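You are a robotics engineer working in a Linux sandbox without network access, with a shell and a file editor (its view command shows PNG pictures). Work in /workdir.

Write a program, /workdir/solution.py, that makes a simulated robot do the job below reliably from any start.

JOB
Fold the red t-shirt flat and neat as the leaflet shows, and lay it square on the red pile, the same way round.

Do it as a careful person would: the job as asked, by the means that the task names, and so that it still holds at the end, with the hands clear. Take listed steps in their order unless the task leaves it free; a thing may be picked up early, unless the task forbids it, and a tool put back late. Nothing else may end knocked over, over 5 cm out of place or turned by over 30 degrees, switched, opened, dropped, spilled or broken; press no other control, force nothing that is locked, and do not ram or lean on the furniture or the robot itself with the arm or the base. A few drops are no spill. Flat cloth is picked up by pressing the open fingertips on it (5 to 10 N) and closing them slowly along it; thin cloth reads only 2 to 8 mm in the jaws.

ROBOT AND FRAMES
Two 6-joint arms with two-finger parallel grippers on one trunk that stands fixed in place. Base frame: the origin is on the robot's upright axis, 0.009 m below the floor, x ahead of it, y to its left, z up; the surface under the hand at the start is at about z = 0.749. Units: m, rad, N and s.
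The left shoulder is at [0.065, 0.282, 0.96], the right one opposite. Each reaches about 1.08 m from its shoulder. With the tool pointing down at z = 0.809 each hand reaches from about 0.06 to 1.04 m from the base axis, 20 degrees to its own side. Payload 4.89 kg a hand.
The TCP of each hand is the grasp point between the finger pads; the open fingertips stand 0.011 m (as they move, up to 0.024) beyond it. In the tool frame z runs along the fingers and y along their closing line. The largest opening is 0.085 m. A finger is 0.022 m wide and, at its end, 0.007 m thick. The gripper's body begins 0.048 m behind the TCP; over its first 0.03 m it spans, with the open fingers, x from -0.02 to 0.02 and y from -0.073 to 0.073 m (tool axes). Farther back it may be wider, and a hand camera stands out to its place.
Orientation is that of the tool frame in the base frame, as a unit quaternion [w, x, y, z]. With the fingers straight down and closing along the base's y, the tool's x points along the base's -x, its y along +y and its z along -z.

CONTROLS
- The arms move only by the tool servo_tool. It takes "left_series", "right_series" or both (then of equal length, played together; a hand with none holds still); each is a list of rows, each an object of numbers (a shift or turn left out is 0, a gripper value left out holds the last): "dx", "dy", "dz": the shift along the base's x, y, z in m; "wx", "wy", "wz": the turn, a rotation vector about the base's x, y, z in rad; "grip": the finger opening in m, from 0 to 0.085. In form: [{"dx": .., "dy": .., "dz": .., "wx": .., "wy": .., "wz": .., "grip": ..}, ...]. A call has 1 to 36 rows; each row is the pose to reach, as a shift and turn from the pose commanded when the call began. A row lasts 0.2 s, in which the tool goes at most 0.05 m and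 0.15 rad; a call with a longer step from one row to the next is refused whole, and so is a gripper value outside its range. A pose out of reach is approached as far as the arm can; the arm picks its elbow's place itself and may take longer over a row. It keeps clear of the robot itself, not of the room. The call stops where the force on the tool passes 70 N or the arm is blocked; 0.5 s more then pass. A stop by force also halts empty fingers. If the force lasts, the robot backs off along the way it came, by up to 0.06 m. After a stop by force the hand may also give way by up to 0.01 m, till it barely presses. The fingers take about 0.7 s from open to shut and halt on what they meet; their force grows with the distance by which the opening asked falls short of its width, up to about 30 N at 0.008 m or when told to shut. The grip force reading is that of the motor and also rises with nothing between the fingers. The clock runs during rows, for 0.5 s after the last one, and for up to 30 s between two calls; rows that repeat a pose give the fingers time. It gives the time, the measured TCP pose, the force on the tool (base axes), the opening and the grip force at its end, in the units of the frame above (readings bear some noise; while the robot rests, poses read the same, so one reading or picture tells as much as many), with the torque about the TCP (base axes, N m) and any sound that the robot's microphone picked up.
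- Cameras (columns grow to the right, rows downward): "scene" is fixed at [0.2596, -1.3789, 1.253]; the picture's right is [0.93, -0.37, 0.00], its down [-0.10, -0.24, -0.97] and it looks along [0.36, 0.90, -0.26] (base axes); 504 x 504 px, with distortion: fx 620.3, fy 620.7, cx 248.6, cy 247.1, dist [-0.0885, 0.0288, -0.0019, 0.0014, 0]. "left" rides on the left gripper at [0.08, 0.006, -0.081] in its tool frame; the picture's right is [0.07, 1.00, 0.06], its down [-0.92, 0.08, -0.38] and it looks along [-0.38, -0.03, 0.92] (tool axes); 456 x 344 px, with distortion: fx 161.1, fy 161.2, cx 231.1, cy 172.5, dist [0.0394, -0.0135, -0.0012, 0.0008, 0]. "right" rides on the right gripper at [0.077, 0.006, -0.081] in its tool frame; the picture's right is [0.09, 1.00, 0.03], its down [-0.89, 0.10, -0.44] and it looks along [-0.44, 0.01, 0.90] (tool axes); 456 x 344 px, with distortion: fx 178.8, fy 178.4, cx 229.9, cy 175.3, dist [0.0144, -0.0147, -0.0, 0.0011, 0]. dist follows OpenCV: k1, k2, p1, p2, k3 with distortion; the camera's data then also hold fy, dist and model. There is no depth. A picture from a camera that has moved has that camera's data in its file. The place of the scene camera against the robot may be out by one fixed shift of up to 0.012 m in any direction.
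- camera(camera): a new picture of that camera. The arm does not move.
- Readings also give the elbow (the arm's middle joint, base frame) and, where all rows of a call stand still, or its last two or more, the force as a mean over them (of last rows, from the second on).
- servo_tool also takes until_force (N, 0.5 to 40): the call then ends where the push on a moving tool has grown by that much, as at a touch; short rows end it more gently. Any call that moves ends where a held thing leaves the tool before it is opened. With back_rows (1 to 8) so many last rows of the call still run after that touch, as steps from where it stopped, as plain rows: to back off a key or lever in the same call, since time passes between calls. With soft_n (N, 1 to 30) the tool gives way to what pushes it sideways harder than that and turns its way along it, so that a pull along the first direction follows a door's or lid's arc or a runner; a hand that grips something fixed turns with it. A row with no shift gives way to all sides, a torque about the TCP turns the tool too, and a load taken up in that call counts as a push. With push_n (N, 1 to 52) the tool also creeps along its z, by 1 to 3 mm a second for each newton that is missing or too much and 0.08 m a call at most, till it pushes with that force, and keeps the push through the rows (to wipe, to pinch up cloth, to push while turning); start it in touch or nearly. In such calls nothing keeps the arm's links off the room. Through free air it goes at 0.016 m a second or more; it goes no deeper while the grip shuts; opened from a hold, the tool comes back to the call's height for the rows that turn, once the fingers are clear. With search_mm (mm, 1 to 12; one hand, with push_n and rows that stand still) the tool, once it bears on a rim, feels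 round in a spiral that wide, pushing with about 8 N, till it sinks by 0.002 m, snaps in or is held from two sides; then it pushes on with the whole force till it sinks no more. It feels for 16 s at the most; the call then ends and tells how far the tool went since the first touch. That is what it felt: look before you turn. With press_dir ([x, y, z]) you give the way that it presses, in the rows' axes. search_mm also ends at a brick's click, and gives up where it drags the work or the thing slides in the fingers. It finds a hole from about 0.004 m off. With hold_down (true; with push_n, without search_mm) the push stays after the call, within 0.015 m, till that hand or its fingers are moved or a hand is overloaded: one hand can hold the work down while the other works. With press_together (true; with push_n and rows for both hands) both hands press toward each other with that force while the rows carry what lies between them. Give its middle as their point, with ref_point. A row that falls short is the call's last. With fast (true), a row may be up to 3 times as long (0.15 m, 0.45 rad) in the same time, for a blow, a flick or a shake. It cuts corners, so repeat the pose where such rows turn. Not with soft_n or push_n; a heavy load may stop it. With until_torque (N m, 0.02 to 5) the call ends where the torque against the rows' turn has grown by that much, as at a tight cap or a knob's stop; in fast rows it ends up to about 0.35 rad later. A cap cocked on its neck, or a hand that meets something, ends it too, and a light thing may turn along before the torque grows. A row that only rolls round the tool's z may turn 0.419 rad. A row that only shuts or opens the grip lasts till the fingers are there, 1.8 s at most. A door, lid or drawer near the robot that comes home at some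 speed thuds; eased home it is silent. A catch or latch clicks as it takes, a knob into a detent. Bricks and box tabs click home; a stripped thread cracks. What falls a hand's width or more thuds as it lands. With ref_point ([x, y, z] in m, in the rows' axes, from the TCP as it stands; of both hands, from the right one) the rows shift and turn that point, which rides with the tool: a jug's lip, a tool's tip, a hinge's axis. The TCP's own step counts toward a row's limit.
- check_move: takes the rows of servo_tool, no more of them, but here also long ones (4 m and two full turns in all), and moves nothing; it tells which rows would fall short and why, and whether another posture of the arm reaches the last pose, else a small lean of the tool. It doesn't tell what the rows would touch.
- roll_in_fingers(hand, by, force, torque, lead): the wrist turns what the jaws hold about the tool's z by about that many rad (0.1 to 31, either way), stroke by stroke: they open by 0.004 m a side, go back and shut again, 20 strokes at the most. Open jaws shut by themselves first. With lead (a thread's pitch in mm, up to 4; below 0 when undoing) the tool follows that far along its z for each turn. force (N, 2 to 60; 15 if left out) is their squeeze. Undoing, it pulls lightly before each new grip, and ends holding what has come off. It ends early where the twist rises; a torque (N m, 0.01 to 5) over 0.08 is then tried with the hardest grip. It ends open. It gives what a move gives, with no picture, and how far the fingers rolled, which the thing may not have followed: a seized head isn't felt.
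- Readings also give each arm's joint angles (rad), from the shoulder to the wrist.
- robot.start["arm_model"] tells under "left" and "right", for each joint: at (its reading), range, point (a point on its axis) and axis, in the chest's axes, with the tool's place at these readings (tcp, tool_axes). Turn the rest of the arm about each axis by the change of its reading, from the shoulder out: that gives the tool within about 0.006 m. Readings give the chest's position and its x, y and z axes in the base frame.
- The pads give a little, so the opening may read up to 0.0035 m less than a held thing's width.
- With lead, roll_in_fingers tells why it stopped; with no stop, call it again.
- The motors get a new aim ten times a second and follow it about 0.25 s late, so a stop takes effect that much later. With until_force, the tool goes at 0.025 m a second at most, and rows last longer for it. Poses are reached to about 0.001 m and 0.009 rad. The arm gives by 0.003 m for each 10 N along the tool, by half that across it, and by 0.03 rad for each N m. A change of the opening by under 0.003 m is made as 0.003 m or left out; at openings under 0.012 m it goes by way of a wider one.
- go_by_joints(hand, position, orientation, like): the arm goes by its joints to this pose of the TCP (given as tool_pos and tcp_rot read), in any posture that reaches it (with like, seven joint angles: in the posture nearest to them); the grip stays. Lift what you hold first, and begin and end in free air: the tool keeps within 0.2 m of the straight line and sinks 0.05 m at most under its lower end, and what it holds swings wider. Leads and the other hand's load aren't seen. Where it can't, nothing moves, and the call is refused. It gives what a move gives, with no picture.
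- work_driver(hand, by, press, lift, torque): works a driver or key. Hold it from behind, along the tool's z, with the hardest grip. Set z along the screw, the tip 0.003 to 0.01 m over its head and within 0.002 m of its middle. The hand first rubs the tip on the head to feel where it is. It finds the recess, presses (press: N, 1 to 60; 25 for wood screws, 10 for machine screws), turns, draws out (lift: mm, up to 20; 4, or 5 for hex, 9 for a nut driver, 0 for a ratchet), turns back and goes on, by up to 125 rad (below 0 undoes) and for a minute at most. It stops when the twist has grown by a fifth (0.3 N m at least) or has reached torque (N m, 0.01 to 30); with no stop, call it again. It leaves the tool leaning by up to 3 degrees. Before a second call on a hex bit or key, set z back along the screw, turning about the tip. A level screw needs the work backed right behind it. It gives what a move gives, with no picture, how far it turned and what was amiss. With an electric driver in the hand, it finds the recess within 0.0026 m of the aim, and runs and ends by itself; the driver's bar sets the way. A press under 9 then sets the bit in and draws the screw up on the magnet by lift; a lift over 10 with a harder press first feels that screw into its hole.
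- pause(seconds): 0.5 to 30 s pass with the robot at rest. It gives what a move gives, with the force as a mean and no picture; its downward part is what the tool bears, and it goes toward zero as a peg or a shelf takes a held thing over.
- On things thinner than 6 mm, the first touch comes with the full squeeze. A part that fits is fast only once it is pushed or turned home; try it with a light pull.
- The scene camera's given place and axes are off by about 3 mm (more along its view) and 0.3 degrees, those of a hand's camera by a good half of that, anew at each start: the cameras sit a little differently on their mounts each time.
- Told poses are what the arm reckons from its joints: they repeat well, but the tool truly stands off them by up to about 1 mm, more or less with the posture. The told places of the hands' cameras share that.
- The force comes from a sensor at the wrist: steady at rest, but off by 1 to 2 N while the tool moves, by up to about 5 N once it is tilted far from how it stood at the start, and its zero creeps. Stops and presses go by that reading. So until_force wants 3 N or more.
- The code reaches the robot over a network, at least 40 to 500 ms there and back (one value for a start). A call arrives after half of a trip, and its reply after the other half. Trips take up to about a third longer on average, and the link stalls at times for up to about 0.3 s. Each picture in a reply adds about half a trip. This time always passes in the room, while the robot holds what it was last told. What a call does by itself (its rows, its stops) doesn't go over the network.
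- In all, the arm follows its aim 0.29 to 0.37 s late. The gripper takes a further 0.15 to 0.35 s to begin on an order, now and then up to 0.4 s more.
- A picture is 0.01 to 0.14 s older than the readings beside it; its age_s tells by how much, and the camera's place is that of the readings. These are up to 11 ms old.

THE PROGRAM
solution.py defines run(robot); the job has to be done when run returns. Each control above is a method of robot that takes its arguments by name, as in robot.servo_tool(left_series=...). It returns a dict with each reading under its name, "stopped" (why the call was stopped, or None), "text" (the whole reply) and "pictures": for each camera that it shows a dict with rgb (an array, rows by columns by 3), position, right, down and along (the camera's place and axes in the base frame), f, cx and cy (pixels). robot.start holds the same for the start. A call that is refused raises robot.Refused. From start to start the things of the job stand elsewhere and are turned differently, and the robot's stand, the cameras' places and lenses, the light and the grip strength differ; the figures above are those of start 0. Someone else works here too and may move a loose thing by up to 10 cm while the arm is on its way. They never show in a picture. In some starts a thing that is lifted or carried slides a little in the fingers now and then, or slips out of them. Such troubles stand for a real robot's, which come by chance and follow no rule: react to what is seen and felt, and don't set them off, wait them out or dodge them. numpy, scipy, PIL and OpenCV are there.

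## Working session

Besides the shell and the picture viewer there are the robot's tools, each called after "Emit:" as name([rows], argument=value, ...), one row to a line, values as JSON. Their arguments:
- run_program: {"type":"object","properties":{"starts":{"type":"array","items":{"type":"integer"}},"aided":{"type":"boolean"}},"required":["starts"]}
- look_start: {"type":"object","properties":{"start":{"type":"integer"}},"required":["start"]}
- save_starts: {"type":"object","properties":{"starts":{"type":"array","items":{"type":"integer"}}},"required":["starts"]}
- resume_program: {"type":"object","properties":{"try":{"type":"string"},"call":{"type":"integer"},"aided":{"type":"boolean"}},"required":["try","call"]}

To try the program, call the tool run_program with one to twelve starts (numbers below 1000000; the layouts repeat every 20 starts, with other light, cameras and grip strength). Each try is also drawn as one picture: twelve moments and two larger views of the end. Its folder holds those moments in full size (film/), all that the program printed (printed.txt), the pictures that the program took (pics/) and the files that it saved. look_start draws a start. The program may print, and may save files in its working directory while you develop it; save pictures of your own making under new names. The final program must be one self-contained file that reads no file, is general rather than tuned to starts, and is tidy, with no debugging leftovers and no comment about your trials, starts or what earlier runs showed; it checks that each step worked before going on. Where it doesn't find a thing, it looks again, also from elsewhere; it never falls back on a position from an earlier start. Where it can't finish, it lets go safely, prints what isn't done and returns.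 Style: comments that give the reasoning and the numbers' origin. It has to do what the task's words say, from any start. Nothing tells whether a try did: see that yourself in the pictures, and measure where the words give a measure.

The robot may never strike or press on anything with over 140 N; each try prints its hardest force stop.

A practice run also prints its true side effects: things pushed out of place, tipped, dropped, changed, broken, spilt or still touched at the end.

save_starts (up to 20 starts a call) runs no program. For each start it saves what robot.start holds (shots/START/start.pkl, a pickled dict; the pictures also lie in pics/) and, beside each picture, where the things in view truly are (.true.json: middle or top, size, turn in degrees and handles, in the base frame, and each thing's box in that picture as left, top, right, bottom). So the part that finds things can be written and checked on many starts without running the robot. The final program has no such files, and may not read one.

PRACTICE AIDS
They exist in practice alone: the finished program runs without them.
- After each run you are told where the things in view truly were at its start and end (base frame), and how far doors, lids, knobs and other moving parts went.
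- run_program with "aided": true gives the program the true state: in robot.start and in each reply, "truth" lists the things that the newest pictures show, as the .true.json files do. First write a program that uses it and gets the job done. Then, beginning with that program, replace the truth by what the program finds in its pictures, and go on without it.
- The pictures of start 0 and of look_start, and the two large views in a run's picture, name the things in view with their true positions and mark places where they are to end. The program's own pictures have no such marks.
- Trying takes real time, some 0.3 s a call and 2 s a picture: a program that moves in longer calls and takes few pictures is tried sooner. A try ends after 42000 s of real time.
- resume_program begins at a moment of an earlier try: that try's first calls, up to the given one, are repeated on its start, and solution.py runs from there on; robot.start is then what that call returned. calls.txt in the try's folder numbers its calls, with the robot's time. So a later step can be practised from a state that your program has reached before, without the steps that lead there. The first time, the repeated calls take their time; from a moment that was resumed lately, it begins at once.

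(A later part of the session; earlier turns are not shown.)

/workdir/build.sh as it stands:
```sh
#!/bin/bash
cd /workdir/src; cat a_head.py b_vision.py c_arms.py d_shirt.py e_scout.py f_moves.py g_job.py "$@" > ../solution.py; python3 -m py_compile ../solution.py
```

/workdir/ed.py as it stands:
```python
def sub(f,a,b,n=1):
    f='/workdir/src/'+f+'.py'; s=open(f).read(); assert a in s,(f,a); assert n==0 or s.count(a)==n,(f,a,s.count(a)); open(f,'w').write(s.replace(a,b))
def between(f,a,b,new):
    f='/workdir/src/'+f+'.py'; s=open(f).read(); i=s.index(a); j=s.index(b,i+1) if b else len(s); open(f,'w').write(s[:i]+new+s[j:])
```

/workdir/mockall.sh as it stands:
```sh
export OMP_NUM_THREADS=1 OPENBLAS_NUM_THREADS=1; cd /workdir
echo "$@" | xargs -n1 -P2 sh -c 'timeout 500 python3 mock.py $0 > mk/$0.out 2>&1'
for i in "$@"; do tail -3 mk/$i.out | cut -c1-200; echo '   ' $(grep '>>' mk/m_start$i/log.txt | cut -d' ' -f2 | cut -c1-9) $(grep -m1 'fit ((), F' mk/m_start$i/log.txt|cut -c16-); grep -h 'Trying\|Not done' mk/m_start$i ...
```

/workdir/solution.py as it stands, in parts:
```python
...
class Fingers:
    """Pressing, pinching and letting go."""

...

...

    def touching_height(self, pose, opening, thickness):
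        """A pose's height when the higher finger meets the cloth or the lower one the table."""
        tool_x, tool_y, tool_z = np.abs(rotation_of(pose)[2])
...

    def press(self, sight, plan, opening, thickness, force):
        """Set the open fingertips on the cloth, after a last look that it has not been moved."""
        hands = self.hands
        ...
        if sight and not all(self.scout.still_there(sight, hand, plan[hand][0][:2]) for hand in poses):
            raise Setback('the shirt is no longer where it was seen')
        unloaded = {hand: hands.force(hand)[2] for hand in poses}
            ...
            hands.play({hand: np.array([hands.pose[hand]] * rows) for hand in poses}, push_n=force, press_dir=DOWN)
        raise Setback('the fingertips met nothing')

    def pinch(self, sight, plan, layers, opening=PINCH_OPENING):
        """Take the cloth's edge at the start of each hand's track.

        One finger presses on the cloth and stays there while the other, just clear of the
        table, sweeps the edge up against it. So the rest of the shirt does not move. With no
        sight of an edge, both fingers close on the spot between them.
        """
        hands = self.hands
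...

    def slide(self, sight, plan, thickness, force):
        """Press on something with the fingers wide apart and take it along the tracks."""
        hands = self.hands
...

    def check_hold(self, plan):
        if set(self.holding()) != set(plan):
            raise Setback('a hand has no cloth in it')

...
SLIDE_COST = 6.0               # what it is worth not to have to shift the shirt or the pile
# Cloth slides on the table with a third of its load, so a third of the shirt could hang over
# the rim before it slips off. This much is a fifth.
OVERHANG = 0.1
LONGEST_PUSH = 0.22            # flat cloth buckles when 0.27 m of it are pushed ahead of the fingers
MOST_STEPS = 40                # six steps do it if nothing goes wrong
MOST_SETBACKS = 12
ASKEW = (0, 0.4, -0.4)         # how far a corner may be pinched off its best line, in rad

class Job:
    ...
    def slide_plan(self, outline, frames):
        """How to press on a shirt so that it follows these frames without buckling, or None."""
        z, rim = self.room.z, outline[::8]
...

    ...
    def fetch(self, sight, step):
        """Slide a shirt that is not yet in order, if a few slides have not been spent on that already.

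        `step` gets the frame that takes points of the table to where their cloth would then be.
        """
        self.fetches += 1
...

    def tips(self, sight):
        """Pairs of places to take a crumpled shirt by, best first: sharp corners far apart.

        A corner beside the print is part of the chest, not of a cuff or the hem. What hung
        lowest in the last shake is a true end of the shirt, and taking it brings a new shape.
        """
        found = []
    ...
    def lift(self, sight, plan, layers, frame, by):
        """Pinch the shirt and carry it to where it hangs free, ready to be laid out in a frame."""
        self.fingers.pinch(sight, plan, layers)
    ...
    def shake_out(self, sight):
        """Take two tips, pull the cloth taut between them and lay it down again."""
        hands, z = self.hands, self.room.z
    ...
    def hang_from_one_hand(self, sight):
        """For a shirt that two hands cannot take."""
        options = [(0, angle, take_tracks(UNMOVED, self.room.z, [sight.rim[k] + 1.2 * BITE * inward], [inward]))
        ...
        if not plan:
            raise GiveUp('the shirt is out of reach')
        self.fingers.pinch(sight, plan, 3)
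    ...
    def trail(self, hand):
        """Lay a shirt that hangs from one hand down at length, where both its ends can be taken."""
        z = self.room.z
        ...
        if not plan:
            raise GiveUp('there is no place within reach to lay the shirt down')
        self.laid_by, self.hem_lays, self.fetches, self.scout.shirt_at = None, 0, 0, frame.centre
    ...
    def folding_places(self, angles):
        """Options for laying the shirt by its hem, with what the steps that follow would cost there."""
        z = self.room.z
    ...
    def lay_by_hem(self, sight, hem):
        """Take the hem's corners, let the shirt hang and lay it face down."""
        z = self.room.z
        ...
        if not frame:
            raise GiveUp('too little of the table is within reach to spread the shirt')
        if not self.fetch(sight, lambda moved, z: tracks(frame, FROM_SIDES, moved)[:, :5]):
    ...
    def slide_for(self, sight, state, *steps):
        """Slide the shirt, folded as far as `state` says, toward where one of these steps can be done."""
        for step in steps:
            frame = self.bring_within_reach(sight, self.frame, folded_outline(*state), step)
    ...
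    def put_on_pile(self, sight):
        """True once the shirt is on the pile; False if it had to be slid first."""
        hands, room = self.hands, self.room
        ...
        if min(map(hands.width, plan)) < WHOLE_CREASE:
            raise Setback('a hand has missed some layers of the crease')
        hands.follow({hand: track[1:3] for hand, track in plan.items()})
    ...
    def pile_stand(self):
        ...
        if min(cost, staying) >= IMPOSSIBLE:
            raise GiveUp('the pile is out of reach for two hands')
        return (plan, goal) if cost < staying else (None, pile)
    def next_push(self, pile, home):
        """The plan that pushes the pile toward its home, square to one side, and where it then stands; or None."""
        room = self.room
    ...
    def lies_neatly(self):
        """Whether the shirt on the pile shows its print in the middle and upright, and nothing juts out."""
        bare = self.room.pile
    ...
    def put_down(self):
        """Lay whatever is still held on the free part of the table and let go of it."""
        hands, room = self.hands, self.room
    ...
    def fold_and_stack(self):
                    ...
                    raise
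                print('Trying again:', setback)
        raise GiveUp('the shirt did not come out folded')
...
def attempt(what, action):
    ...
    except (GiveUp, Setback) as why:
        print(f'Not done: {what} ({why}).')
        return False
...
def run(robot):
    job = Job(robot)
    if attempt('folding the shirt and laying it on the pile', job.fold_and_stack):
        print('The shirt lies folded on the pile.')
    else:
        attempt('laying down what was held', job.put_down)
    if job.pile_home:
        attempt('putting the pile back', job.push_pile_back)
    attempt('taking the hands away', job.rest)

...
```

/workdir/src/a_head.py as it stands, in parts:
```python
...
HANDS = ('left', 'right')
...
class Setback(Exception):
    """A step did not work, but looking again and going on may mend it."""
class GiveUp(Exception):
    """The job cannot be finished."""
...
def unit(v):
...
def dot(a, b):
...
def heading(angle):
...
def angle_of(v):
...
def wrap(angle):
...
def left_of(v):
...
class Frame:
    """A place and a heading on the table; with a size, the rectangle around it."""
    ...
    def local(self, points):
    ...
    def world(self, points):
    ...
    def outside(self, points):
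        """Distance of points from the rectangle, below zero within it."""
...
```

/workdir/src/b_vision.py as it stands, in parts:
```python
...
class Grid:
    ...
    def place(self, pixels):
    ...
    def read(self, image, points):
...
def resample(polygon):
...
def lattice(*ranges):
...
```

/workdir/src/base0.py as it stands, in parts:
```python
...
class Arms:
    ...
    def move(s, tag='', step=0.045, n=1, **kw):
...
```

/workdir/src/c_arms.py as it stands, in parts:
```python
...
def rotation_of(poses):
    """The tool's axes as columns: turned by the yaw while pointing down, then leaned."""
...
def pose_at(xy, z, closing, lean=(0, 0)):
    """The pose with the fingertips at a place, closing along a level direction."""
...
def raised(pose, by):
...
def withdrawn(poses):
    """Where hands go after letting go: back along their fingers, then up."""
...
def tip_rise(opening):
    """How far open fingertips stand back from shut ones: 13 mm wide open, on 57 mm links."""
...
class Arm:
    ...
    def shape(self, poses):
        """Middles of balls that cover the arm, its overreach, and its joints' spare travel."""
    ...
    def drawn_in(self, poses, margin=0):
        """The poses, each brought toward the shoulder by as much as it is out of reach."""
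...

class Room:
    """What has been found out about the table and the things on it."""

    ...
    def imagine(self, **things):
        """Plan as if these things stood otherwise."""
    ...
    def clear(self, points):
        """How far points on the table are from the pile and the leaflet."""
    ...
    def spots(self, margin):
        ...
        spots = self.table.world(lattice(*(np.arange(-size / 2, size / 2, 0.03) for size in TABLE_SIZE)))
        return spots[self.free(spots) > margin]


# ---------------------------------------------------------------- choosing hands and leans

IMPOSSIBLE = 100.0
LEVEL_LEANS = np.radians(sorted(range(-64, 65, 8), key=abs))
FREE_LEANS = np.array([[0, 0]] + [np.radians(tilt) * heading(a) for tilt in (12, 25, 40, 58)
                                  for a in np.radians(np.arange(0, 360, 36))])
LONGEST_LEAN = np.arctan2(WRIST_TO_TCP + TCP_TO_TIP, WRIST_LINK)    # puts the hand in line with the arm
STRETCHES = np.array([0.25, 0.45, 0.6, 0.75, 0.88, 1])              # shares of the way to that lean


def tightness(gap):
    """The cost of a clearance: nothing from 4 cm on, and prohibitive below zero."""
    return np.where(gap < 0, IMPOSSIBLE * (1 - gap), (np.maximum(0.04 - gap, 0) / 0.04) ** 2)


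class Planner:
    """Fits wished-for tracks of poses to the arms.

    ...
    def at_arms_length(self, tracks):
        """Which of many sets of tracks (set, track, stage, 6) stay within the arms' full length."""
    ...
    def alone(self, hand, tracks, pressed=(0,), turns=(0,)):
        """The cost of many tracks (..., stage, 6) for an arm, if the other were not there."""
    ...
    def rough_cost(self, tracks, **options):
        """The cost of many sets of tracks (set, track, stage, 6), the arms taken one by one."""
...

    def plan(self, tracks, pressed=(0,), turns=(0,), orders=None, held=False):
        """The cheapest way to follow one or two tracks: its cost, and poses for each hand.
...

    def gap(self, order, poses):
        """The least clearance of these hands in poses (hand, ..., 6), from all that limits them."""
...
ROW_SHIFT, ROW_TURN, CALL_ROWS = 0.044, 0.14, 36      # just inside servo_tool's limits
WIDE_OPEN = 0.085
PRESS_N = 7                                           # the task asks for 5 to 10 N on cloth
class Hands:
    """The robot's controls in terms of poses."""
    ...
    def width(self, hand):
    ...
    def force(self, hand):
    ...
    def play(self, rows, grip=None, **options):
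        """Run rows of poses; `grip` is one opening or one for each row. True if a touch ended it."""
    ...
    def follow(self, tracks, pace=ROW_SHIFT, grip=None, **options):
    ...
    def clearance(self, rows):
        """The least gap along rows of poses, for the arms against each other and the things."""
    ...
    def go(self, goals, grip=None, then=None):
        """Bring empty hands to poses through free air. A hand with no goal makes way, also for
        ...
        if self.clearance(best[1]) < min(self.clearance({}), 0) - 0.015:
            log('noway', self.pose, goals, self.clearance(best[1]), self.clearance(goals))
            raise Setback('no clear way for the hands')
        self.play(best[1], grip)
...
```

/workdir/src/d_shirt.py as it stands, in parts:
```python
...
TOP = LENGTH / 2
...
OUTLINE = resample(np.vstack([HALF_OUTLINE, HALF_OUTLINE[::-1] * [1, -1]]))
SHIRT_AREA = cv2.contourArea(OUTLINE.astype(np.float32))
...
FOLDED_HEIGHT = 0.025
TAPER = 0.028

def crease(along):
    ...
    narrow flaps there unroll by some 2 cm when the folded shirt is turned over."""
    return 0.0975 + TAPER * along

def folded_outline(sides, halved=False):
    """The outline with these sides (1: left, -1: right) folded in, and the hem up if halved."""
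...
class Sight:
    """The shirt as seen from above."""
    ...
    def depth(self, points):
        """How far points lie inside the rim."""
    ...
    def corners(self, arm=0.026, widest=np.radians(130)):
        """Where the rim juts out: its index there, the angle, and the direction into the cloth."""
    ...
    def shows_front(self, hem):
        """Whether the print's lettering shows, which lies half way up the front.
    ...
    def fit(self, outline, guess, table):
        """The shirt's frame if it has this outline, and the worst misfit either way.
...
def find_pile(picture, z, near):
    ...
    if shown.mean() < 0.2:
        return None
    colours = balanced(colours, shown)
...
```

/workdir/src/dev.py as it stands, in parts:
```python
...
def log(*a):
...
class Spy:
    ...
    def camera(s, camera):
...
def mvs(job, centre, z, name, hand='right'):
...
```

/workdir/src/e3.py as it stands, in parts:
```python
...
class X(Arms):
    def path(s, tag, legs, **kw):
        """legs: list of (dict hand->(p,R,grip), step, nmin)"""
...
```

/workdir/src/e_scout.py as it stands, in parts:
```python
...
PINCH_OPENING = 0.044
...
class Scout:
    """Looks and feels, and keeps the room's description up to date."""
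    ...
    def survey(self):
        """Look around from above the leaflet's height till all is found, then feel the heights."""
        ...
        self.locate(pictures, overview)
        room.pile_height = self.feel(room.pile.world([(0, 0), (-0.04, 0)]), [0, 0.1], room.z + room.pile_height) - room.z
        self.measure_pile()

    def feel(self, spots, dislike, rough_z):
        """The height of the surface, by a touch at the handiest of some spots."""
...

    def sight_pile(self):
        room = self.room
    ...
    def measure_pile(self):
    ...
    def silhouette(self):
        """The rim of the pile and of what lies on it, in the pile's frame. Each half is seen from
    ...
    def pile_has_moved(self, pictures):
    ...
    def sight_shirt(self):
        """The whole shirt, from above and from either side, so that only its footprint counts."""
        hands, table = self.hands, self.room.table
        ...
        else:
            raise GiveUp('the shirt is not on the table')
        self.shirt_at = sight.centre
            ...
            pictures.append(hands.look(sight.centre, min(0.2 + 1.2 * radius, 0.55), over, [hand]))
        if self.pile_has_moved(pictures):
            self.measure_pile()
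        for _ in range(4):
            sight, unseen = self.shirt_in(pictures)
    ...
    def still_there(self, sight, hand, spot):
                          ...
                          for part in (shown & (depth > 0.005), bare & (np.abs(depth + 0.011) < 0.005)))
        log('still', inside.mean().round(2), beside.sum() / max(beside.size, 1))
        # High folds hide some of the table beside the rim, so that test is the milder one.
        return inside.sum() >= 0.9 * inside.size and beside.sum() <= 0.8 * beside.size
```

View /workdir/v/a.png

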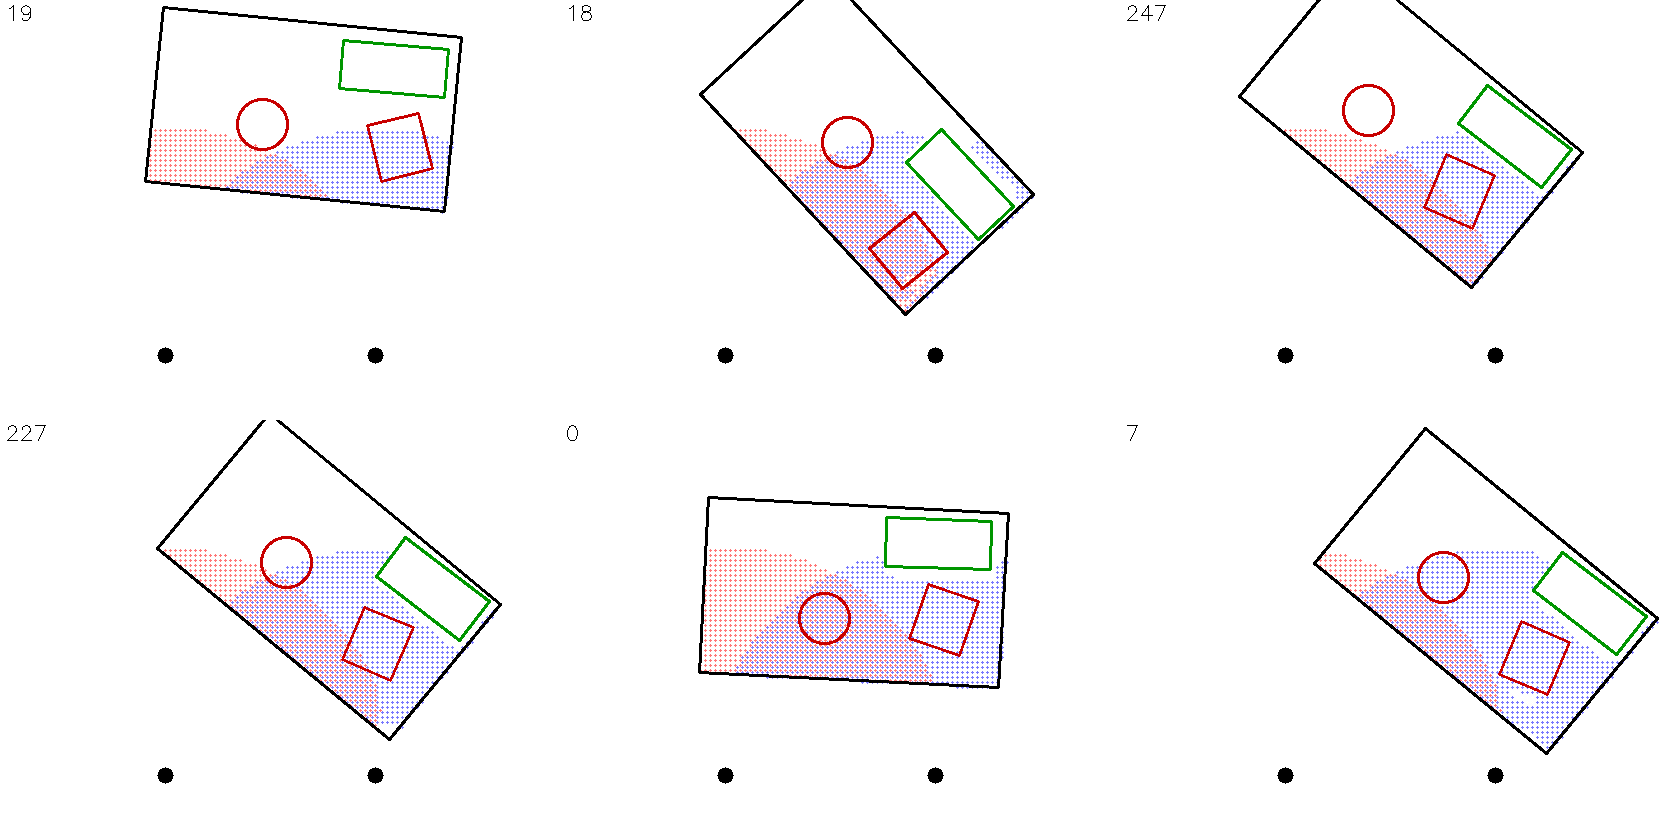

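```bash
cd /workdir && cat > src/g_job.py <<'EOF'


# ---------------------------------------------------------------- handling cloth

HELD_WIDTH = 0.001             # empty jaws read 0; the task gives 2 mm at least for cloth
WHOLE_CREASE = 0.005           # all eight layers read 6 to 7.5 mm in the jaws, four under 4 mm
HOVER = 0.13                   # clears the heap and shows the camera the cloth below
BRISK = 0.08                   # m a row, for lifting
DOWN = [0, 0, -1]


class Fingers:
    """Pressing, pinching and letting go."""

    def __init__(self, hands, scout):
        self.hands, self.scout, self.room = hands, scout, hands.room

    def holding(self):
        return [hand for hand in HANDS if HELD_WIDTH < self.hands.width(hand) < 0.028]

    def touching_height(self, pose, opening, thickness):
        """A pose's height when the higher finger meets the cloth or the lower one the table."""
        tool_x, tool_y, tool_z = np.abs(rotation_of(pose)[2])
        return (self.room.z + max(thickness - tool_y * opening / 2, tool_y * (opening / 2 + 0.007))
                + 0.011 * tool_x - tip_rise(opening) * tool_z)

    def press(self, sight, plan, opening, thickness, force):
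        """Set the open fingertips on the cloth, after a last look that it has not been moved."""
        hands = self.hands
        poses = {hand: track[0].copy() for hand, track in plan.items()}
        _, above = self.scout.planner.plan([[raised(pose, HOVER)] for pose in poses.values()],
                                           pressed=(), orders=[tuple(plan)], held=True)
        hands.go({hand: track[0] for hand, track in above.items()}, opening, plan)
        if sight and not all(self.scout.still_there(sight, hand, plan[hand][0][:2]) for hand in poses):
            raise Setback('the shirt is no longer where it was seen')
        unloaded = {hand: hands.force(hand)[2] for hand in poses}
        for pose in poses.values():
            pose[2] = self.touching_height(pose, opening, thickness) - 0.001
        hands.follow({hand: [raised(pose, 0.025), pose] for hand, pose in poses.items()}, [ROW_SHIFT, 0.013])
        for rows in (3, 3, 5, 8, 12, 20):
            if all(hands.force(hand)[2] - unloaded[hand] > 2.5 for hand in poses):
                return
            hands.play({hand: np.array([hands.pose[hand]] * rows) for hand in poses}, push_n=force, press_dir=DOWN)
        raise Setback('the fingertips met nothing')

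    def pinch(self, sight, plan, layers, opening=PINCH_OPENING):
        """Take the cloth's edge at the start of each hand's track.

        One finger presses on the cloth and stays there while the other, just clear of the
        table, sweeps the edge up against it. So the rest of the shirt does not move. With no
        sight of an edge, both fingers close on the spot between them.
        """
        hands = self.hands
        sweeps = dict.fromkeys(plan, np.zeros(6))
        for hand, track in plan.items() if sight else ():
            closing = rotation_of(track[0])[:, 1]
            inward = np.sign(np.diff(sight.depth(track[0][:2] + np.outer((-0.02, 0.02), closing[:2]))))
            sweeps[hand] = np.r_[inward * closing * opening / 2, 0, 0, 0]
        self.press(sight, plan, opening, layers * LAYER, PRESS_N)
        # The fingers lag the arm by about a row.
        shut, moved = np.array([[0, 0, 1, 2, 3, 4, 5, 5], [0, 0, 0, 1, 2, 3, 4, 5]]) / 5
        hands.play({hand: hands.pose[hand] + np.outer(moved, sweeps[hand]) for hand in plan},
                   opening * (1 - shut), push_n=PRESS_N, press_dir=DOWN)
        self.check_hold(plan)

    def slide(self, sight, plan, thickness, force):
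        """Press on something with the fingers wide apart and take it along the tracks."""
        hands = self.hands
        self.press(sight, plan, WIDE_OPEN, thickness, force)
        level = {}
        for hand, track in plan.items():
            heights = np.array([self.touching_height(pose, WIDE_OPEN, thickness) for pose in track])
            level[hand] = np.c_[track[:, :2], hands.pose[hand][2] + heights - heights[0], track[:, 3:]][1:]
        hands.follow(level, 0.02, push_n=force, press_dir=DOWN)
        hands.follow({hand: hands.arms[hand].drawn_in([raised(hands.pose[hand], 0.08)]) for hand in plan})

    def check_hold(self, plan):
        if set(self.holding()) != set(plan):
            raise Setback('a hand has no cloth in it')

    def let_go(self, holders, opening=0.03):
        """Open at least that far and draw the fingers back along themselves, then up."""
        hands = self.hands
        tracks = {hand: hands.arms[hand].drawn_in([hands.pose[hand], *withdrawn(hands.pose[hand])]) for hand in holders}
        hands.follow(tracks, [ROW_SHIFT, 0.023, ROW_SHIFT], np.clip(max(map(hands.width, holders)), opening, WIDE_OPEN))


def stages_of(plan, first, last=None):
    return {hand: track[first:last] for hand, track in plan.items()}


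class Shirt:
    """What is remembered about the shirt from one look to the next."""

    def __init__(self):
        self.frame = None          # where it was last laid
        self.laid_by = None        # 'tips' or 'hem'
        self.hem_lays = 0          # since the last shake
        self.fetches = 0           # slides since it was last lifted


class Skill:
    """A part of the job. All parts share the robot and what is known of the room and the shirt."""

    def __init__(self, fingers, shirt):
        self.fingers, self.shirt, self.scout = fingers, shirt, fingers.scout
        self.hands, self.room, self.planner = fingers.hands, fingers.room, fingers.scout.planner


# ---------------------------------------------------------------- sliding the shirt within reach

SLIDE_COST = 6.0               # what it is worth not to have to shift the shirt or the pile
LONGEST_PUSH = 0.22            # flat cloth buckles when 0.27 m of it are pushed ahead of the fingers


class Slider(Skill):
    """The skill that the others build on: where a step is out of reach, the shirt is slid first."""

    def slide_plan(self, outline, frames):
        """How to press on a shirt so that it follows these frames without buckling, or None."""
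        room, planner, rim = self.room, self.planner, outline[::8]
        passed = np.array([frame.world(rim) for frame in frames])
        if room.clear(passed[1:]).min() < -0.01 or room.table.outside(passed[1:]).max() > OVERHANG + 0.02:
            return None
        settings = dict(pressed=range(len(frames)))
        closings = np.radians([90, 45, 135, 0])
        if np.linalg.norm(rim - rim.mean(0), axis=1).max() < 0.18:
            return planner.best([(0, 0, closing) for closing in closings],
                                lambda closing: [slide_track(frames, room.z, rim.mean(0), closing)], **settings)[1]
        spots = rim.mean(0) + lattice(*[np.arange(-0.28, 0.29, 0.04)] * 2).reshape(-1, 2)
        spots = spots[[cv2.pointPolygonTest(rim.astype(np.float32), tuple(spot), True) > 0.05 for spot in spots]]
        if len(spots) < 2:
            return None
        tracks = np.array([[slide_track(frames, room.z, spot, closing) for closing in closings] for spot in spots])
        left, right = (planner.alone(hand, tracks, **settings) for hand in HANDS)
        # For each spot and bit of the rim: how far that is pushed ahead of it, or borne along beside it.
        way = angle_of((frames[2].local(passed[3]) - frames[2].local(passed[1])).T)
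        ahead, aside = (dot(rim - spots[:, None], heading(angle).T) for angle in (way, way + np.pi / 2))
        burdens = np.maximum(ahead, 0.7 * np.abs(aside))
        options = []
        for k, j in itertools.permutations(range(len(spots)), 2):
            burden, crossed = np.minimum(burdens[k], burdens[j]).max(), (spots[j] - spots[k]) @ frames[2].axes[:, 1]
            if burden < LONGEST_PUSH and np.linalg.norm(spots[k] - spots[j]) > 0.15:
                options.append((left[k].min() + right[j].min(), 40 * burden + 5 * crossed,
                                [tracks[k, left[k].argmin()], tracks[j, right[j].argmin()]]))
        return planner.best(options, lambda pair: pair, tries=4, **settings)[1]

    def bring_within_reach(self, sight, frame, outline, step, worth=IMPOSSIBLE):
        """Slide the shirt toward a place where a step costs less than `worth`. Its new frame, or None."""
        room, planner, pivot = self.room, self.planner, outline.mean(0)
        goals = []
        for turn in np.radians(sorted(range(-175, 176, 14), key=abs)):
            if len(goals) > 2 and abs(turn) > min(goal[0] for goal in goals):
                break
            places, costs = room.places(outline, [frame.angle + turn])
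            costs += [abs(turn) + 8 * np.linalg.norm(place.world(pivot) - frame.world(pivot)) for place in places]
            found = planner.best(zip(planner.step_costs(places, step), costs, places),
                                 lambda place: step(place, room.z), tries=5)
            if found[0] < min(worth, IMPOSSIBLE):
                goals.append(found)
        goals.sort(key=lambda goal: goal[0])
        for some in (goals[:3], goals[3:]):
            for share, (_, _, goal) in itertools.product((1, 0.6, 0.35, 0.2), some):
                frames = on_the_way(frame, goal, np.linspace(0, share, 5), pivot)
                plan = self.slide_plan(outline, frames)
                if plan:
                    self.fingers.slide(sight, plan, LAYER * min(2 * SHIRT_AREA / sight.area, 8), 5)
                    self.scout.shirt_at = frames[-1].world(pivot)
                    return frames[-1]
        return None

    def fetch(self, sight, step):
        """Slide a shirt that is not yet in order, if a few slides have not been spent on that already.

        `step` gets the frame that takes points of the table to where their cloth would then be.
        """
        shirt = self.shirt
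        shirt.fetches += 1
        moved = shirt.fetches < 5 and self.bring_within_reach(sight, UNMOVED, sight.rim, step)
        if moved and shirt.frame:
            shirt.frame = Frame(moved.world(shirt.frame.centre), shirt.frame.angle + moved.angle)
        return bool(moved)

    def slide_for(self, sight, state, *steps, worth=IMPOSSIBLE):
        """Slide the shirt, folded as far as `state` says, toward where one of these steps can be
        done. False if there is no such place."""
        for step in steps:
            frame = self.bring_within_reach(sight, self.shirt.frame, folded_outline(*state), step, worth)
            if frame:
                self.shirt.frame = frame
                return True
        return False


# ---------------------------------------------------------------- spreading it face down

WIDEST_HOLD = 0.56             # from a cuff to the far corner of the hem, less the bites
ASKEW = (0, 0.4, -0.4)         # how far a corner may be pinched off its best line, in rad


class Spreader(Slider):
    """Shakes the heap out till the hem shows, and lays the shirt down by that."""

    def __init__(self, fingers, shirt):
        super().__init__(fingers, shirt)
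        self.chance = np.random.default_rng(0)

    def tips(self, sight):
        """Pairs of places to take a crumpled shirt by, best first: sharp corners far apart.

        A corner beside the print is part of the chest, not of a cuff or the hem. What hung
        lowest in the last shake is a true end of the shirt, and taking it brings a new shape.
        """
        found = []
        for k, angle, inward in sight.corners(widest=np.radians(148)):
            on_chest = (np.linalg.norm(sight.pizza - sight.rim[k], axis=1) < 0.045).sum() > 20
            found.append((sight.rim[k] + 1.2 * BITE * inward, inward, 0.05 * angle + 0.1 * on_chest))
        pairs = [[np.array(part) for part in zip(*pair)] for pair in itertools.combinations(found, 2)]

        def dislike(pair):
            spots, _, flaws = pair
            hung = 0
            if self.shirt.laid_by == 'tips':
                hung = self.shirt.frame.local(spots)[:, 0].max() + self.chance.uniform(0, 0.06)
            return flaws.sum() - np.linalg.norm(spots[0] - spots[1]) - hung

        return [pair[:2] for pair in sorted(pairs, key=dislike)]

    def lift(self, sight, plan, layers, frame, by):
        """Pinch the shirt and carry it to where it hangs free, ready to be laid out in a frame."""
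        self.fingers.pinch(sight, plan, layers)
        self.shirt.frame, self.shirt.laid_by, self.shirt.fetches = frame, by, 0
        self.scout.shirt_at = frame.centre
        self.hands.follow(stages_of(plan, 1, 5), [0.02, BRISK, BRISK, BRISK])
        self.fingers.check_hold(plan)

    def shaking_places(self):
        """Options for laying down a shirt that hangs from any two tips."""
        room, planner = self.room, self.planner
        frames, further = room.places(OUTLINE * [-1, 1], room.headings(15))
        rough = planner.step_costs(frames, lambda frame, z: lay_tracks(frame, z, WIDEST_HOLD), pressed=())
        frames, further, rough = (part[rough < IMPOSSIBLE] for part in (frames, further, rough))
        # What trails some 0.3 m behind the hands is to be taken next.
        further += np.minimum(20, planner.step_costs(frames, lambda frame, z: take_tracks(
            frame, z, [(0.08, 0.17), (0.08, -0.17)], [(-1, 0)] * 2)))
        # It should also hang over the table, in case it slips, and have room to turn out wide.
        outposts = [(-0.1, 0.3), (-0.1, -0.3), (TOP + 0.06, 0)]
        further += [20 * np.maximum(0.08 - room.free(frame.world(outposts)), 0).sum()
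                    + 2 * abs(frame.axes[1] @ unit(frame.centre)) for frame in frames]
        return list(zip(rough, further, frames))

    def shake_out(self, sight):
        """Take two tips, pull the cloth taut between them and lay it down again."""
        hands, planner, z = self.hands, self.planner, self.room.z
        places = self.shaking_places()
        for rank, (spots, inward) in enumerate(self.tips(sight)[:6]):
            take = take_tracks(UNMOVED, z, spots, inward)
            if planner.plan(take, turns=ASKEW)[0] > IMPOSSIBLE:
                if rank == 0 and self.fetch(sight, lambda moved, z: take_tracks(moved, z, spots, inward)):
                    return
                continue
            span, line = max(np.linalg.norm(spots[0] - spots[1]) - 0.02, 0.33), angle_of(spots[0] - spots[1])
            options = [(rough, further + 0.5 * abs(wrap(frame.angle + order * np.pi / 2 - line)), (frame, order))
                       for rough, further, frame in places for order in (1, -1)]
            _, plan, option = planner.best(options, lambda option: np.concatenate([
                joined(take[::option[1]], lay_tracks(option[0], z, span, FROM_SIDES), 2)[:, :5],
                lay_tracks(option[0], z, WIDEST_HOLD, FROM_SIDES)], 1), turns=ASKEW)
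            if plan:
                break
        else:
            return self.hang_from_one_hand(sight)
        self.shirt.hem_lays = 0
        self.lift(sight, plan, 3, option[0], 'tips')
        hands.follow(stages_of(plan, 5, 6), 0.005, until_force=4)
        # The cloth takes about 130 N a metre, so 24 mm less leaves 1 N of pull.
        span = np.linalg.norm((hands.pose['left'] - hands.pose['right'])[:2]) - 0.024
        tracks = np.array(lay_tracks(self.shirt.frame, z, span))
        tracks[..., 3] = [track[5:, 3] for track in plan.values()]
        hands.follow(planner.demand(tracks, pressed=(), orders=[tuple(plan)], held=True))
        self.fingers.let_go(plan)

    def hang_from_one_hand(self, sight):
        """For a shirt that two hands cannot take."""
        options = [(0, angle, take_tracks(UNMOVED, self.room.z, [sight.rim[k] + 1.2 * BITE * inward], [inward]))
                   for k, angle, inward in sight.corners(widest=np.radians(170))]
        plan = self.planner.best(options, lambda tracks: tracks, turns=ASKEW)[1]
        if not plan:
            raise GiveUp('the shirt is out of reach')
        self.fingers.pinch(sight, plan, 3)
        self.trail(*plan)

    def trail(self, hand):
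        """Lay a shirt that hangs from one hand down at length, where both its ends can be taken."""
        room, planner = self.room, self.planner
        frames, further = room.places(resample(Frame((0, 0), 0, (0.64, 0.24)).corners()), room.headings(30))
        further += np.minimum(20, planner.step_costs(frames, lambda frame, z: take_tracks(
            frame, z, [(TOP, 0), (-TOP, 0)], [(-1, 0), (1, 0)])))
        _, plan, frame = planner.best([(0, cost, frame) for cost, frame in zip(further, frames)],
                                      lambda frame: lay_tracks(frame, room.z, 0)[:1],
                                      tries=100, pressed=(), orders=[(hand,)])
        if not plan:
            raise GiveUp('there is no place within reach to lay the shirt down')
        self.shirt.laid_by, self.shirt.hem_lays, self.shirt.fetches = None, 0, 0
        self.scout.shirt_at = frame.centre
        self.hands.go({hand: plan[hand][0]}, None, plan)
        self.hands.follow(stages_of(plan, 1))
        self.fingers.let_go(plan)

    def folding_places(self, angles):
        """Options for laying the shirt by its hem, with what the steps that follow would cost there."""
        room, planner = self.room, self.planner
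        frames, narrow = room.places(OUTLINE, angles)
        rough = planner.step_costs(frames, lay_tracks, pressed=())
        frames, narrow, rough = (part[rough < IMPOSSIBLE] for part in (frames, narrow, rough))
        # With the collar pointing the pile's way, the arms would cross in turning the shirt over.
        narrow += [SLIDE_COST * (frame.axes[0] @ room.pile.axes[0] > 0.15) for frame in frames]
        steps = [functools.partial(side_tracks, side=1), functools.partial(side_tracks, side=-1),
                 hem_tracks, lift_tracks]
        # A step that is out of reach costs a slide, which suits the shirt less while it lies open.
        most = SLIDE_COST * np.array([4, 4, 1, 1])
        costs = np.minimum(np.transpose([planner.step_costs(frames, step) for step in steps]), most)
        # The rough costs ignore the other arm, so the promising places are planned in full.
        least = np.inf
        for k in np.argsort(rough + narrow + costs.sum(1)):
            if rough[k] + narrow[k] + costs[k].sum() < least + 1.5:
                costs[k] = np.minimum([planner.plan(step(frames[k], room.z))[0] for step in steps], most)
                least = min(least, rough[k] + narrow[k] + costs[k].sum())
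        return list(zip(rough, narrow + costs.sum(1), frames))

    def lay_by_hem(self, sight, hem):
        """Take the hem's corners, let the shirt hang and lay it face down."""
        planner, z = self.planner, self.room.z
        lying = Frame(hem.mean(0), angle_of(hem[1] - hem[0]) + np.pi / 2)
        up, left = lying.axes
        spots = np.array([within_edges(sight, corner + BITE * (up - side * left), side * left, -up)
                          for corner, side in zip(hem, (1, -1))])
        way = -1 if sight.shows_front(lying) else 1

        def tracks(frame, inward, moved=UNMOVED):
            return joined(take_tracks(moved, z, spots, inward @ lying.axes)[::way],
                          lay_tracks(frame, z, closing=inward * [way, 1]), 2)

        angles, places = self.room.headings(15), []
        handy = way * up @ heading(angles) > -0.3
        for some in (angles[handy], angles[~handy]):
            found = self.folding_places(some)
            places += found
            # A corner that is taken from its side can be reached further off, but lies less smooth afterwards.
            options = [(rough, further + extra + 1 - way * up @ frame.axes[0], (frame, inward))
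                       for rough, further, frame in found for extra, inward in ((0, FROM_HEM), (2, FROM_SIDES))]
            _, plan, option = planner.best(options, lambda option: tracks(*option))
            if plan:
                self.shirt.hem_lays += 1
                self.lift(sight, plan, 2, option[0], 'hem')
                self.hands.follow(stages_of(plan, 5))
                return self.fingers.let_go(plan)
        frame = planner.best(places, lambda frame: lay_tracks(frame, z), pressed=())[2]
        if not frame:
            raise GiveUp('too little of the table is within reach to spread the shirt')
        if not self.fetch(sight, lambda moved, z: tracks(frame, FROM_SIDES, moved)):
            self.shake_out(sight)


# ---------------------------------------------------------------- folding it

# How far the shirt is folded: which sides are in, and whether the hem is up.
FLAT, SIDES_IN, HALVED = ((), False), ((1, -1), False), ((1, -1), True)
STATES = (FLAT, ((1,), False), ((-1,), False), SIDES_IN, HALVED)


class Folder(Slider):
    """The leaflet's three folds."""

    def recognise(self, sight):
        """How far the shirt is folded, or None if it is not in order.

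        A well laid shirt fits within 22 mm, and a twisted one not within 50. A flat one in
        between is worth laying once more.
        """
        shirt = self.shirt
        best = (0.035, None, shirt.frame)
        for state in STATES if shirt.laid_by == 'hem' else ():
            outline = folded_outline(*state)
            if abs(sight.area / cv2.contourArea(outline.astype(np.float32)) - 1) < 0.25:
                frame, misfit = sight.fit(outline, shirt.frame, self.room.table)
                if misfit < best[0]:
                    best = (misfit, state, frame)
        misfit, state, shirt.frame = best
        return None if state == FLAT and misfit > 0.026 and shirt.hem_lays < 2 else state

    def fold(self, sight, plan, layers):
        self.fingers.pinch(sight, plan, layers)
        try:
            self.hands.follow(stages_of(plan, 1), 0.035)
            self.fingers.check_hold(plan)
        except Setback:
            # Taking back what is still held leaves the shirt as it lay.
            self.hands.follow({hand: track[1::-1] for hand, track in plan.items()}, 0.035)
            raise
        self.fingers.let_go(plan)

    def fold_side(self, sight, done):
        sides = [side for side in (1, -1) if side not in done]
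        plan = self.planner.best([(0, 0, side) for side in sides], lambda side: side_tracks(
            self.shirt.frame, self.room.z, side, sight, 7, bool(done)), turns=ASKEW)[1]
        if plan:
            self.fold(sight, plan, 2)
        elif not self.slide_for(sight, (done, False), *(functools.partial(side_tracks, side=side) for side in sides)):
            raise GiveUp('a side of the shirt cannot be brought within reach')

    def fold_hem(self, sight):
        room, frame = self.room, self.shirt.frame
        cost, plan = self.planner.plan(hem_tracks(frame, room.z, sight, 7))
        if cost < IMPOSSIBLE and room.table.outside(frame.world((TOP, 0))) < 0.03:
            self.fold(sight, plan, 4)
        elif not self.slide_for(sight, SIDES_IN, hem_tracks):
            raise GiveUp('the hem cannot be brought within reach')


# ---------------------------------------------------------------- laying it on the pile

TOE_IN = np.radians(15)
PILE_SIZE = (0.244, 0.215)     # round its widest parts
NEAT = 0.018                   # the leaflet's limit for the distance from the pile's edges
PUSH_OPENING = 0.075           # wide, so that the pile turns square to the two fingertips


class Stacker(Slider):
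    """Turns the folded shirt over onto the pile. A pile that only one hand reaches is drawn
    nearer for that, and afterwards pushed back."""

    def __init__(self, fingers, shirt):
        super().__init__(fingers, shirt)
        self.home = None           # where the pile belongs, once it has been drawn nearer

    def transfer_tracks(self, frame, z, sight=None):
        lifts = lift_tracks(frame, z, sight)
        span = np.linalg.norm((lifts[0][-1] - lifts[1][-1])[:2])
        return joined(lifts, pile_tracks(self.room.pile, z + self.room.pile_height, span))

    def transfer_plan(self, sight):
        """Fingers that swing apart while they hold the crease work the inner flaps out of the
        fold. So they turn toward each other after the pinch, and keep that lean if they can."""
        tracks = self.transfer_tracks(self.shirt.frame, self.room.z, sight)
        plain = self.planner.demand(tracks)
        inward = tracks[::-1, :, :2] - tracks[:, :, :2]
        inward /= np.linalg.norm(inward, axis=-1, keepdims=True)
        gained = TOE_IN * (np.arange(tracks.shape[1]) > 0)
        needed = dot(np.array(list(plain.values()))[..., 4:], inward) - gained
        # Stages 6 and 7 lie over the pile's far edge, where an arm may have to lean in order to reach.
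        at_pinch = np.maximum(needed[:, 0], needed[:, 6:8].max(1) - np.radians(5))
        tracks[..., 4:] += (at_pinch[:, None] + gained)[..., None] * inward
        cost, plan = self.planner.plan(tracks)
        return plan if cost < IMPOSSIBLE else plain

    def put_on_pile(self, sight):
        """True once the shirt is on the pile; False if it had to be slid first."""
        hands, room = self.hands, self.room
        self.scout.measure_pile()
        drawing, stand = self.pile_stand()
        with room.imagine(pile=stand):
            cost = self.planner.plan(self.transfer_tracks(self.shirt.frame, room.z, sight))[0]
            cost += IMPOSSIBLE * (stand.outside(sight.rim).min() < 0.005)
            if cost > 1.5 * SLIDE_COST and self.slide_for(sight, HALVED, self.transfer_tracks, worth=cost - SLIDE_COST):
                return False
        if cost > IMPOSSIBLE:
            raise GiveUp('the folded shirt cannot be brought within reach')
        if drawing:
            self.home = self.home or room.pile
            self.fingers.slide(None, drawing, room.pile_height, 10)
            room.pile = stand
            self.scout.measure_pile()
        plan = self.transfer_plan(sight)
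        self.fingers.pinch(sight, plan, 4, CREASE_OPENING)
        if min(map(hands.width, plan)) < WHOLE_CREASE:
            raise Setback('a hand has missed some layers of the crease')
        self.shirt.laid_by = None
        hands.follow(stages_of(plan, 1, 3))
        self.fingers.check_hold(plan)
        hands.follow(stages_of(plan, 3), [ROW_SHIFT] * 4 + [0.035] * 3 + [0.02])
        self.fingers.let_go(plan)
        return True

    def pile_stand(self):
        """The plan that draws the pile to where both hands reach over it, or None if it can stay; and that place."""
        room, planner, pile = self.room, self.planner, self.room.pile
        top = room.z + room.pile_height
        staying = planner.plan(pile_tracks(pile, top), pressed=())[0]
        if staying < SLIDE_COST:
            return None, pile
        goals = [Frame(pile.centre + shift, pile.angle, pile.size)
                 for shift in lattice(*[np.arange(-0.44, 0.45, 0.02)] * 2).reshape(-1, 2)]
        goals = [goal for goal in goals if room.table.outside(goal.corners()).max() < -0.02
                 and room.leaflet.outside(resample(goal.corners())[::10]).min() > 0.03]
        costs = planner.step_costs(goals, lambda goal, z: pile_tracks(goal, top), pressed=())
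        effort = np.array([2 + 20 * np.linalg.norm(goal.centre - pile.centre) for goal in goals])
        options = [(planner.plan(pile_tracks(goals[k], top), pressed=())[0] + effort[k], goals[k])
                   for k in np.argsort(costs + effort)[:60]]
        options = [(0, cost + 300 * self.left_over(goal), goal) for cost, goal in options if cost < IMPOSSIBLE]
        cost, plan, goal = planner.best(options, lambda goal: [slide_track(on_the_way(pile, goal, (0, 0.5, 1)), top)],
                                        pressed=range(3), turns=(0, 0.7, -0.7))
        if min(cost, staying) >= IMPOSSIBLE:
            raise GiveUp('the pile is out of reach for two hands')
        return (plan, goal) if cost < staying else (None, pile)

    def next_push(self, pile, home):
        """The plan that pushes the pile toward its home, square to one side, and where it then stands; or None."""
        room = self.room
        missing = -home.local(pile.centre)
        for axis in np.argsort(-np.abs(missing)):
            way, by = np.sign(missing[axis]) * home.axes[axis], min(abs(missing[axis]), 0.15)
            if by < 0.016:
                break
            goal = Frame(pile.centre + by * way, home.angle, pile.size)
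            # The fingers slant, which keeps the gripper off the shirt on top. Their tips meet the
            # second shirt from below, well above the table, so they may set out from beyond its rim.
            side = pile.centre - home.size[axis] / 2 * way
            track = [pose_at(side + along * way, room.z + height, left_of(way), LET_GO_LEAN * way)
                     for along, height in ((-0.045, HOVER), (-0.045, 0.016), (by, 0.016))]
            with room.imagine(pile=goal, table=Frame(room.table.centre, room.table.angle, room.table.size + 0.2)):
                cost, plan = self.planner.plan([track], pressed=(1, 2))
            if cost < IMPOSSIBLE:
                return plan, goal
        return None

    def left_over(self, stand):
        """How far from its home the pile would end, if it were pushed back from a stand."""
        home = self.home or self.room.pile
        with self.room.imagine(pile_height=self.room.pile_height + FOLDED_HEIGHT):
            while push := self.next_push(stand, home):
                stand = push[1]
        return np.linalg.norm(stand.centre - home.centre)

    def push_home(self):
        """Give the pile the next push that it needs. True if it needs none."""
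        hands, room = self.hands, self.room
        self.scout.measure_pile()
        push = self.next_push(room.pile, self.home)
        if not push:
            if np.linalg.norm(room.pile.centre - self.home.centre) > 0.04:
                raise GiveUp('no hand reaches the side that has to be pushed')
            return True
        plan, goal = push
        hands.go({hand: track[0] for hand, track in plan.items()}, PUSH_OPENING, plan)
        hands.follow(stages_of(plan, 1), [0.03, 0.012])
        room.pile = goal
        self.fingers.let_go(plan, WIDE_OPEN)
        return False

    def lies_neatly(self):
        """Whether the shirt on the pile shows its print in the middle and upright, and nothing juts out."""
        bare = self.room.pile
        try:
            pile, pizza = self.scout.sight_pile()
            jut = Frame((0, 0), 0, PILE_SIZE).outside(self.scout.silhouette()).max()
        except Setback:
            return False
        shift = np.abs(bare.local(pizza.mean(0)) - bare.local(self.scout.pile_print.mean(0))).max()
        print(f'On the pile: the print is {shift * 1000:.0f} mm off, the cloth juts out by {jut * 1000:.0f} mm.')
        return shift < 0.025 and jut < NEAT and abs(wrap(pile.angle - bare.angle)) < np.radians(10)

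    def take_off_pile(self):
        """Lift the shirt off the pile again by its middle. Gives the hand that holds it."""
        room = self.room
        track = [pose_at(room.pile.centre, room.z + room.pile_height + up, room.pile.axes[1]) for up in (0, 0.3)]
        plan = self.planner.demand([track], turns=(0, 0.8, -0.8))
        self.fingers.pinch(None, plan, room.pile_height / LAYER, CREASE_OPENING)
        self.hands.follow(stages_of(plan, 1))
        return next(iter(plan))


# ---------------------------------------------------------------- the whole job

MOST_STEPS = 40                # six steps do it if nothing goes wrong
MOST_SETBACKS = 12


class Job:
    def __init__(self, robot):
        self.room, self.shirt = Room(), Shirt()
        self.hands = Hands(robot, self.room)
        self.scout = Scout(self.hands, Planner(self.hands.arms, self.room))
        self.fingers = Fingers(self.hands, self.scout)
        self.spreader, self.folder, self.stacker = (
            skill(self.fingers, self.shirt) for skill in (Spreader, Folder, Stacker))

    def step(self):
        """Look at the shirt and do what it needs next. True once it lies neatly on the pile."""
        shirt = self.shirt
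        if self.scout.pile_print is None:
            self.scout.survey()
        sight = self.scout.sight_shirt()
        if not sight:
            if self.scout.feel_pile() < self.room.pile_height + LAYER:
                raise GiveUp('the shirt is neither on the table nor on the pile')
            return self.accept_or_take_back()
        state = self.folder.recognise(sight)
        if not state or state != HALVED and sight.shows_front(Frame(shirt.frame.world((-TOP, 0)), shirt.frame.angle)):
            # What two lays by the hem have not straightened is twisted, and a third would not help.
            hem = sight.hem() if shirt.hem_lays < 2 + bool(state) else None
            if hem is None:
                self.spreader.shake_out(sight)
            else:
                self.spreader.lay_by_hem(sight, hem)
        elif state == HALVED:
            return self.stacker.put_on_pile(sight) and self.accept_or_take_back()
        elif state == SIDES_IN:
            self.folder.fold_hem(sight)
        else:
            self.folder.fold_side(sight, state[0])
        return False

    def accept_or_take_back(self):
        """True if the shirt lies neatly on the pile; if not, it goes back onto the table."""
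        height = self.room.pile_height + FOLDED_HEIGHT
        with self.room.imagine(pile_height=height):
            holder = None if self.stacker.lies_neatly() else self.stacker.take_off_pile()
        if holder:
            self.spreader.trail(holder)
        else:
            self.room.pile_height = height
        return not holder

    def put_down(self):
        """Lay whatever is still held on the free part of the table and let go of it."""
        hands, room = self.hands, self.room
        high = [hand for hand in self.fingers.holding()
                if hands.pose[hand][2] > room.z + 0.06 or room.free(hands.pose[hand]) < 0]
        keeper = max(high, key=hands.width, default=None)
        self.fingers.let_go([hand for hand in HANDS if hand != keeper])
        if keeper:
            self.spreader.trail(keeper)
        return True

    def rest(self):
        self.hands.go({hand: self.hands.home(hand) for hand in HANDS}, WIDE_OPEN)
        return True

    def persist(self, what, step):
        """Repeat a step till it reports its end, freeing the hands after each setback. False if it never does."""
        setbacks, upset, why = 0, False, 'it took too many steps'
        for _ in range(MOST_STEPS):
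            try:
                upset = upset and not self.put_down()
                if step():
                    return True
            except (Setback, GiveUp) as trouble:
                setbacks, upset = setbacks + 1, True
                if isinstance(trouble, GiveUp) or setbacks > MOST_SETBACKS:
                    why = trouble
                    break
                print('Trying again:', trouble)
        print(f'Not done: {what} ({why}).')
        return False


def run(robot):
    job = Job(robot)
    if job.persist('folding the shirt and laying it on the pile', job.step):
        print('The shirt lies folded on the pile.')
    else:
        job.persist('laying down what was held', job.put_down)
    if job.stacker.home:
        job.persist('putting the pile back', job.stacker.push_home)
    job.persist('taking the hands away', job.rest)
EOF
cat ed.py
python3 - <<'EOF'
exec(open('/workdir/ed.py').read())
sub('c_arms','''        return spots[self.free(spots) > margin]
''','''        return spots[self.free(spots) > margin]

    def headings(self, degrees):
        return self.table.angle + np.radians(np.arange(0, 360, degrees))

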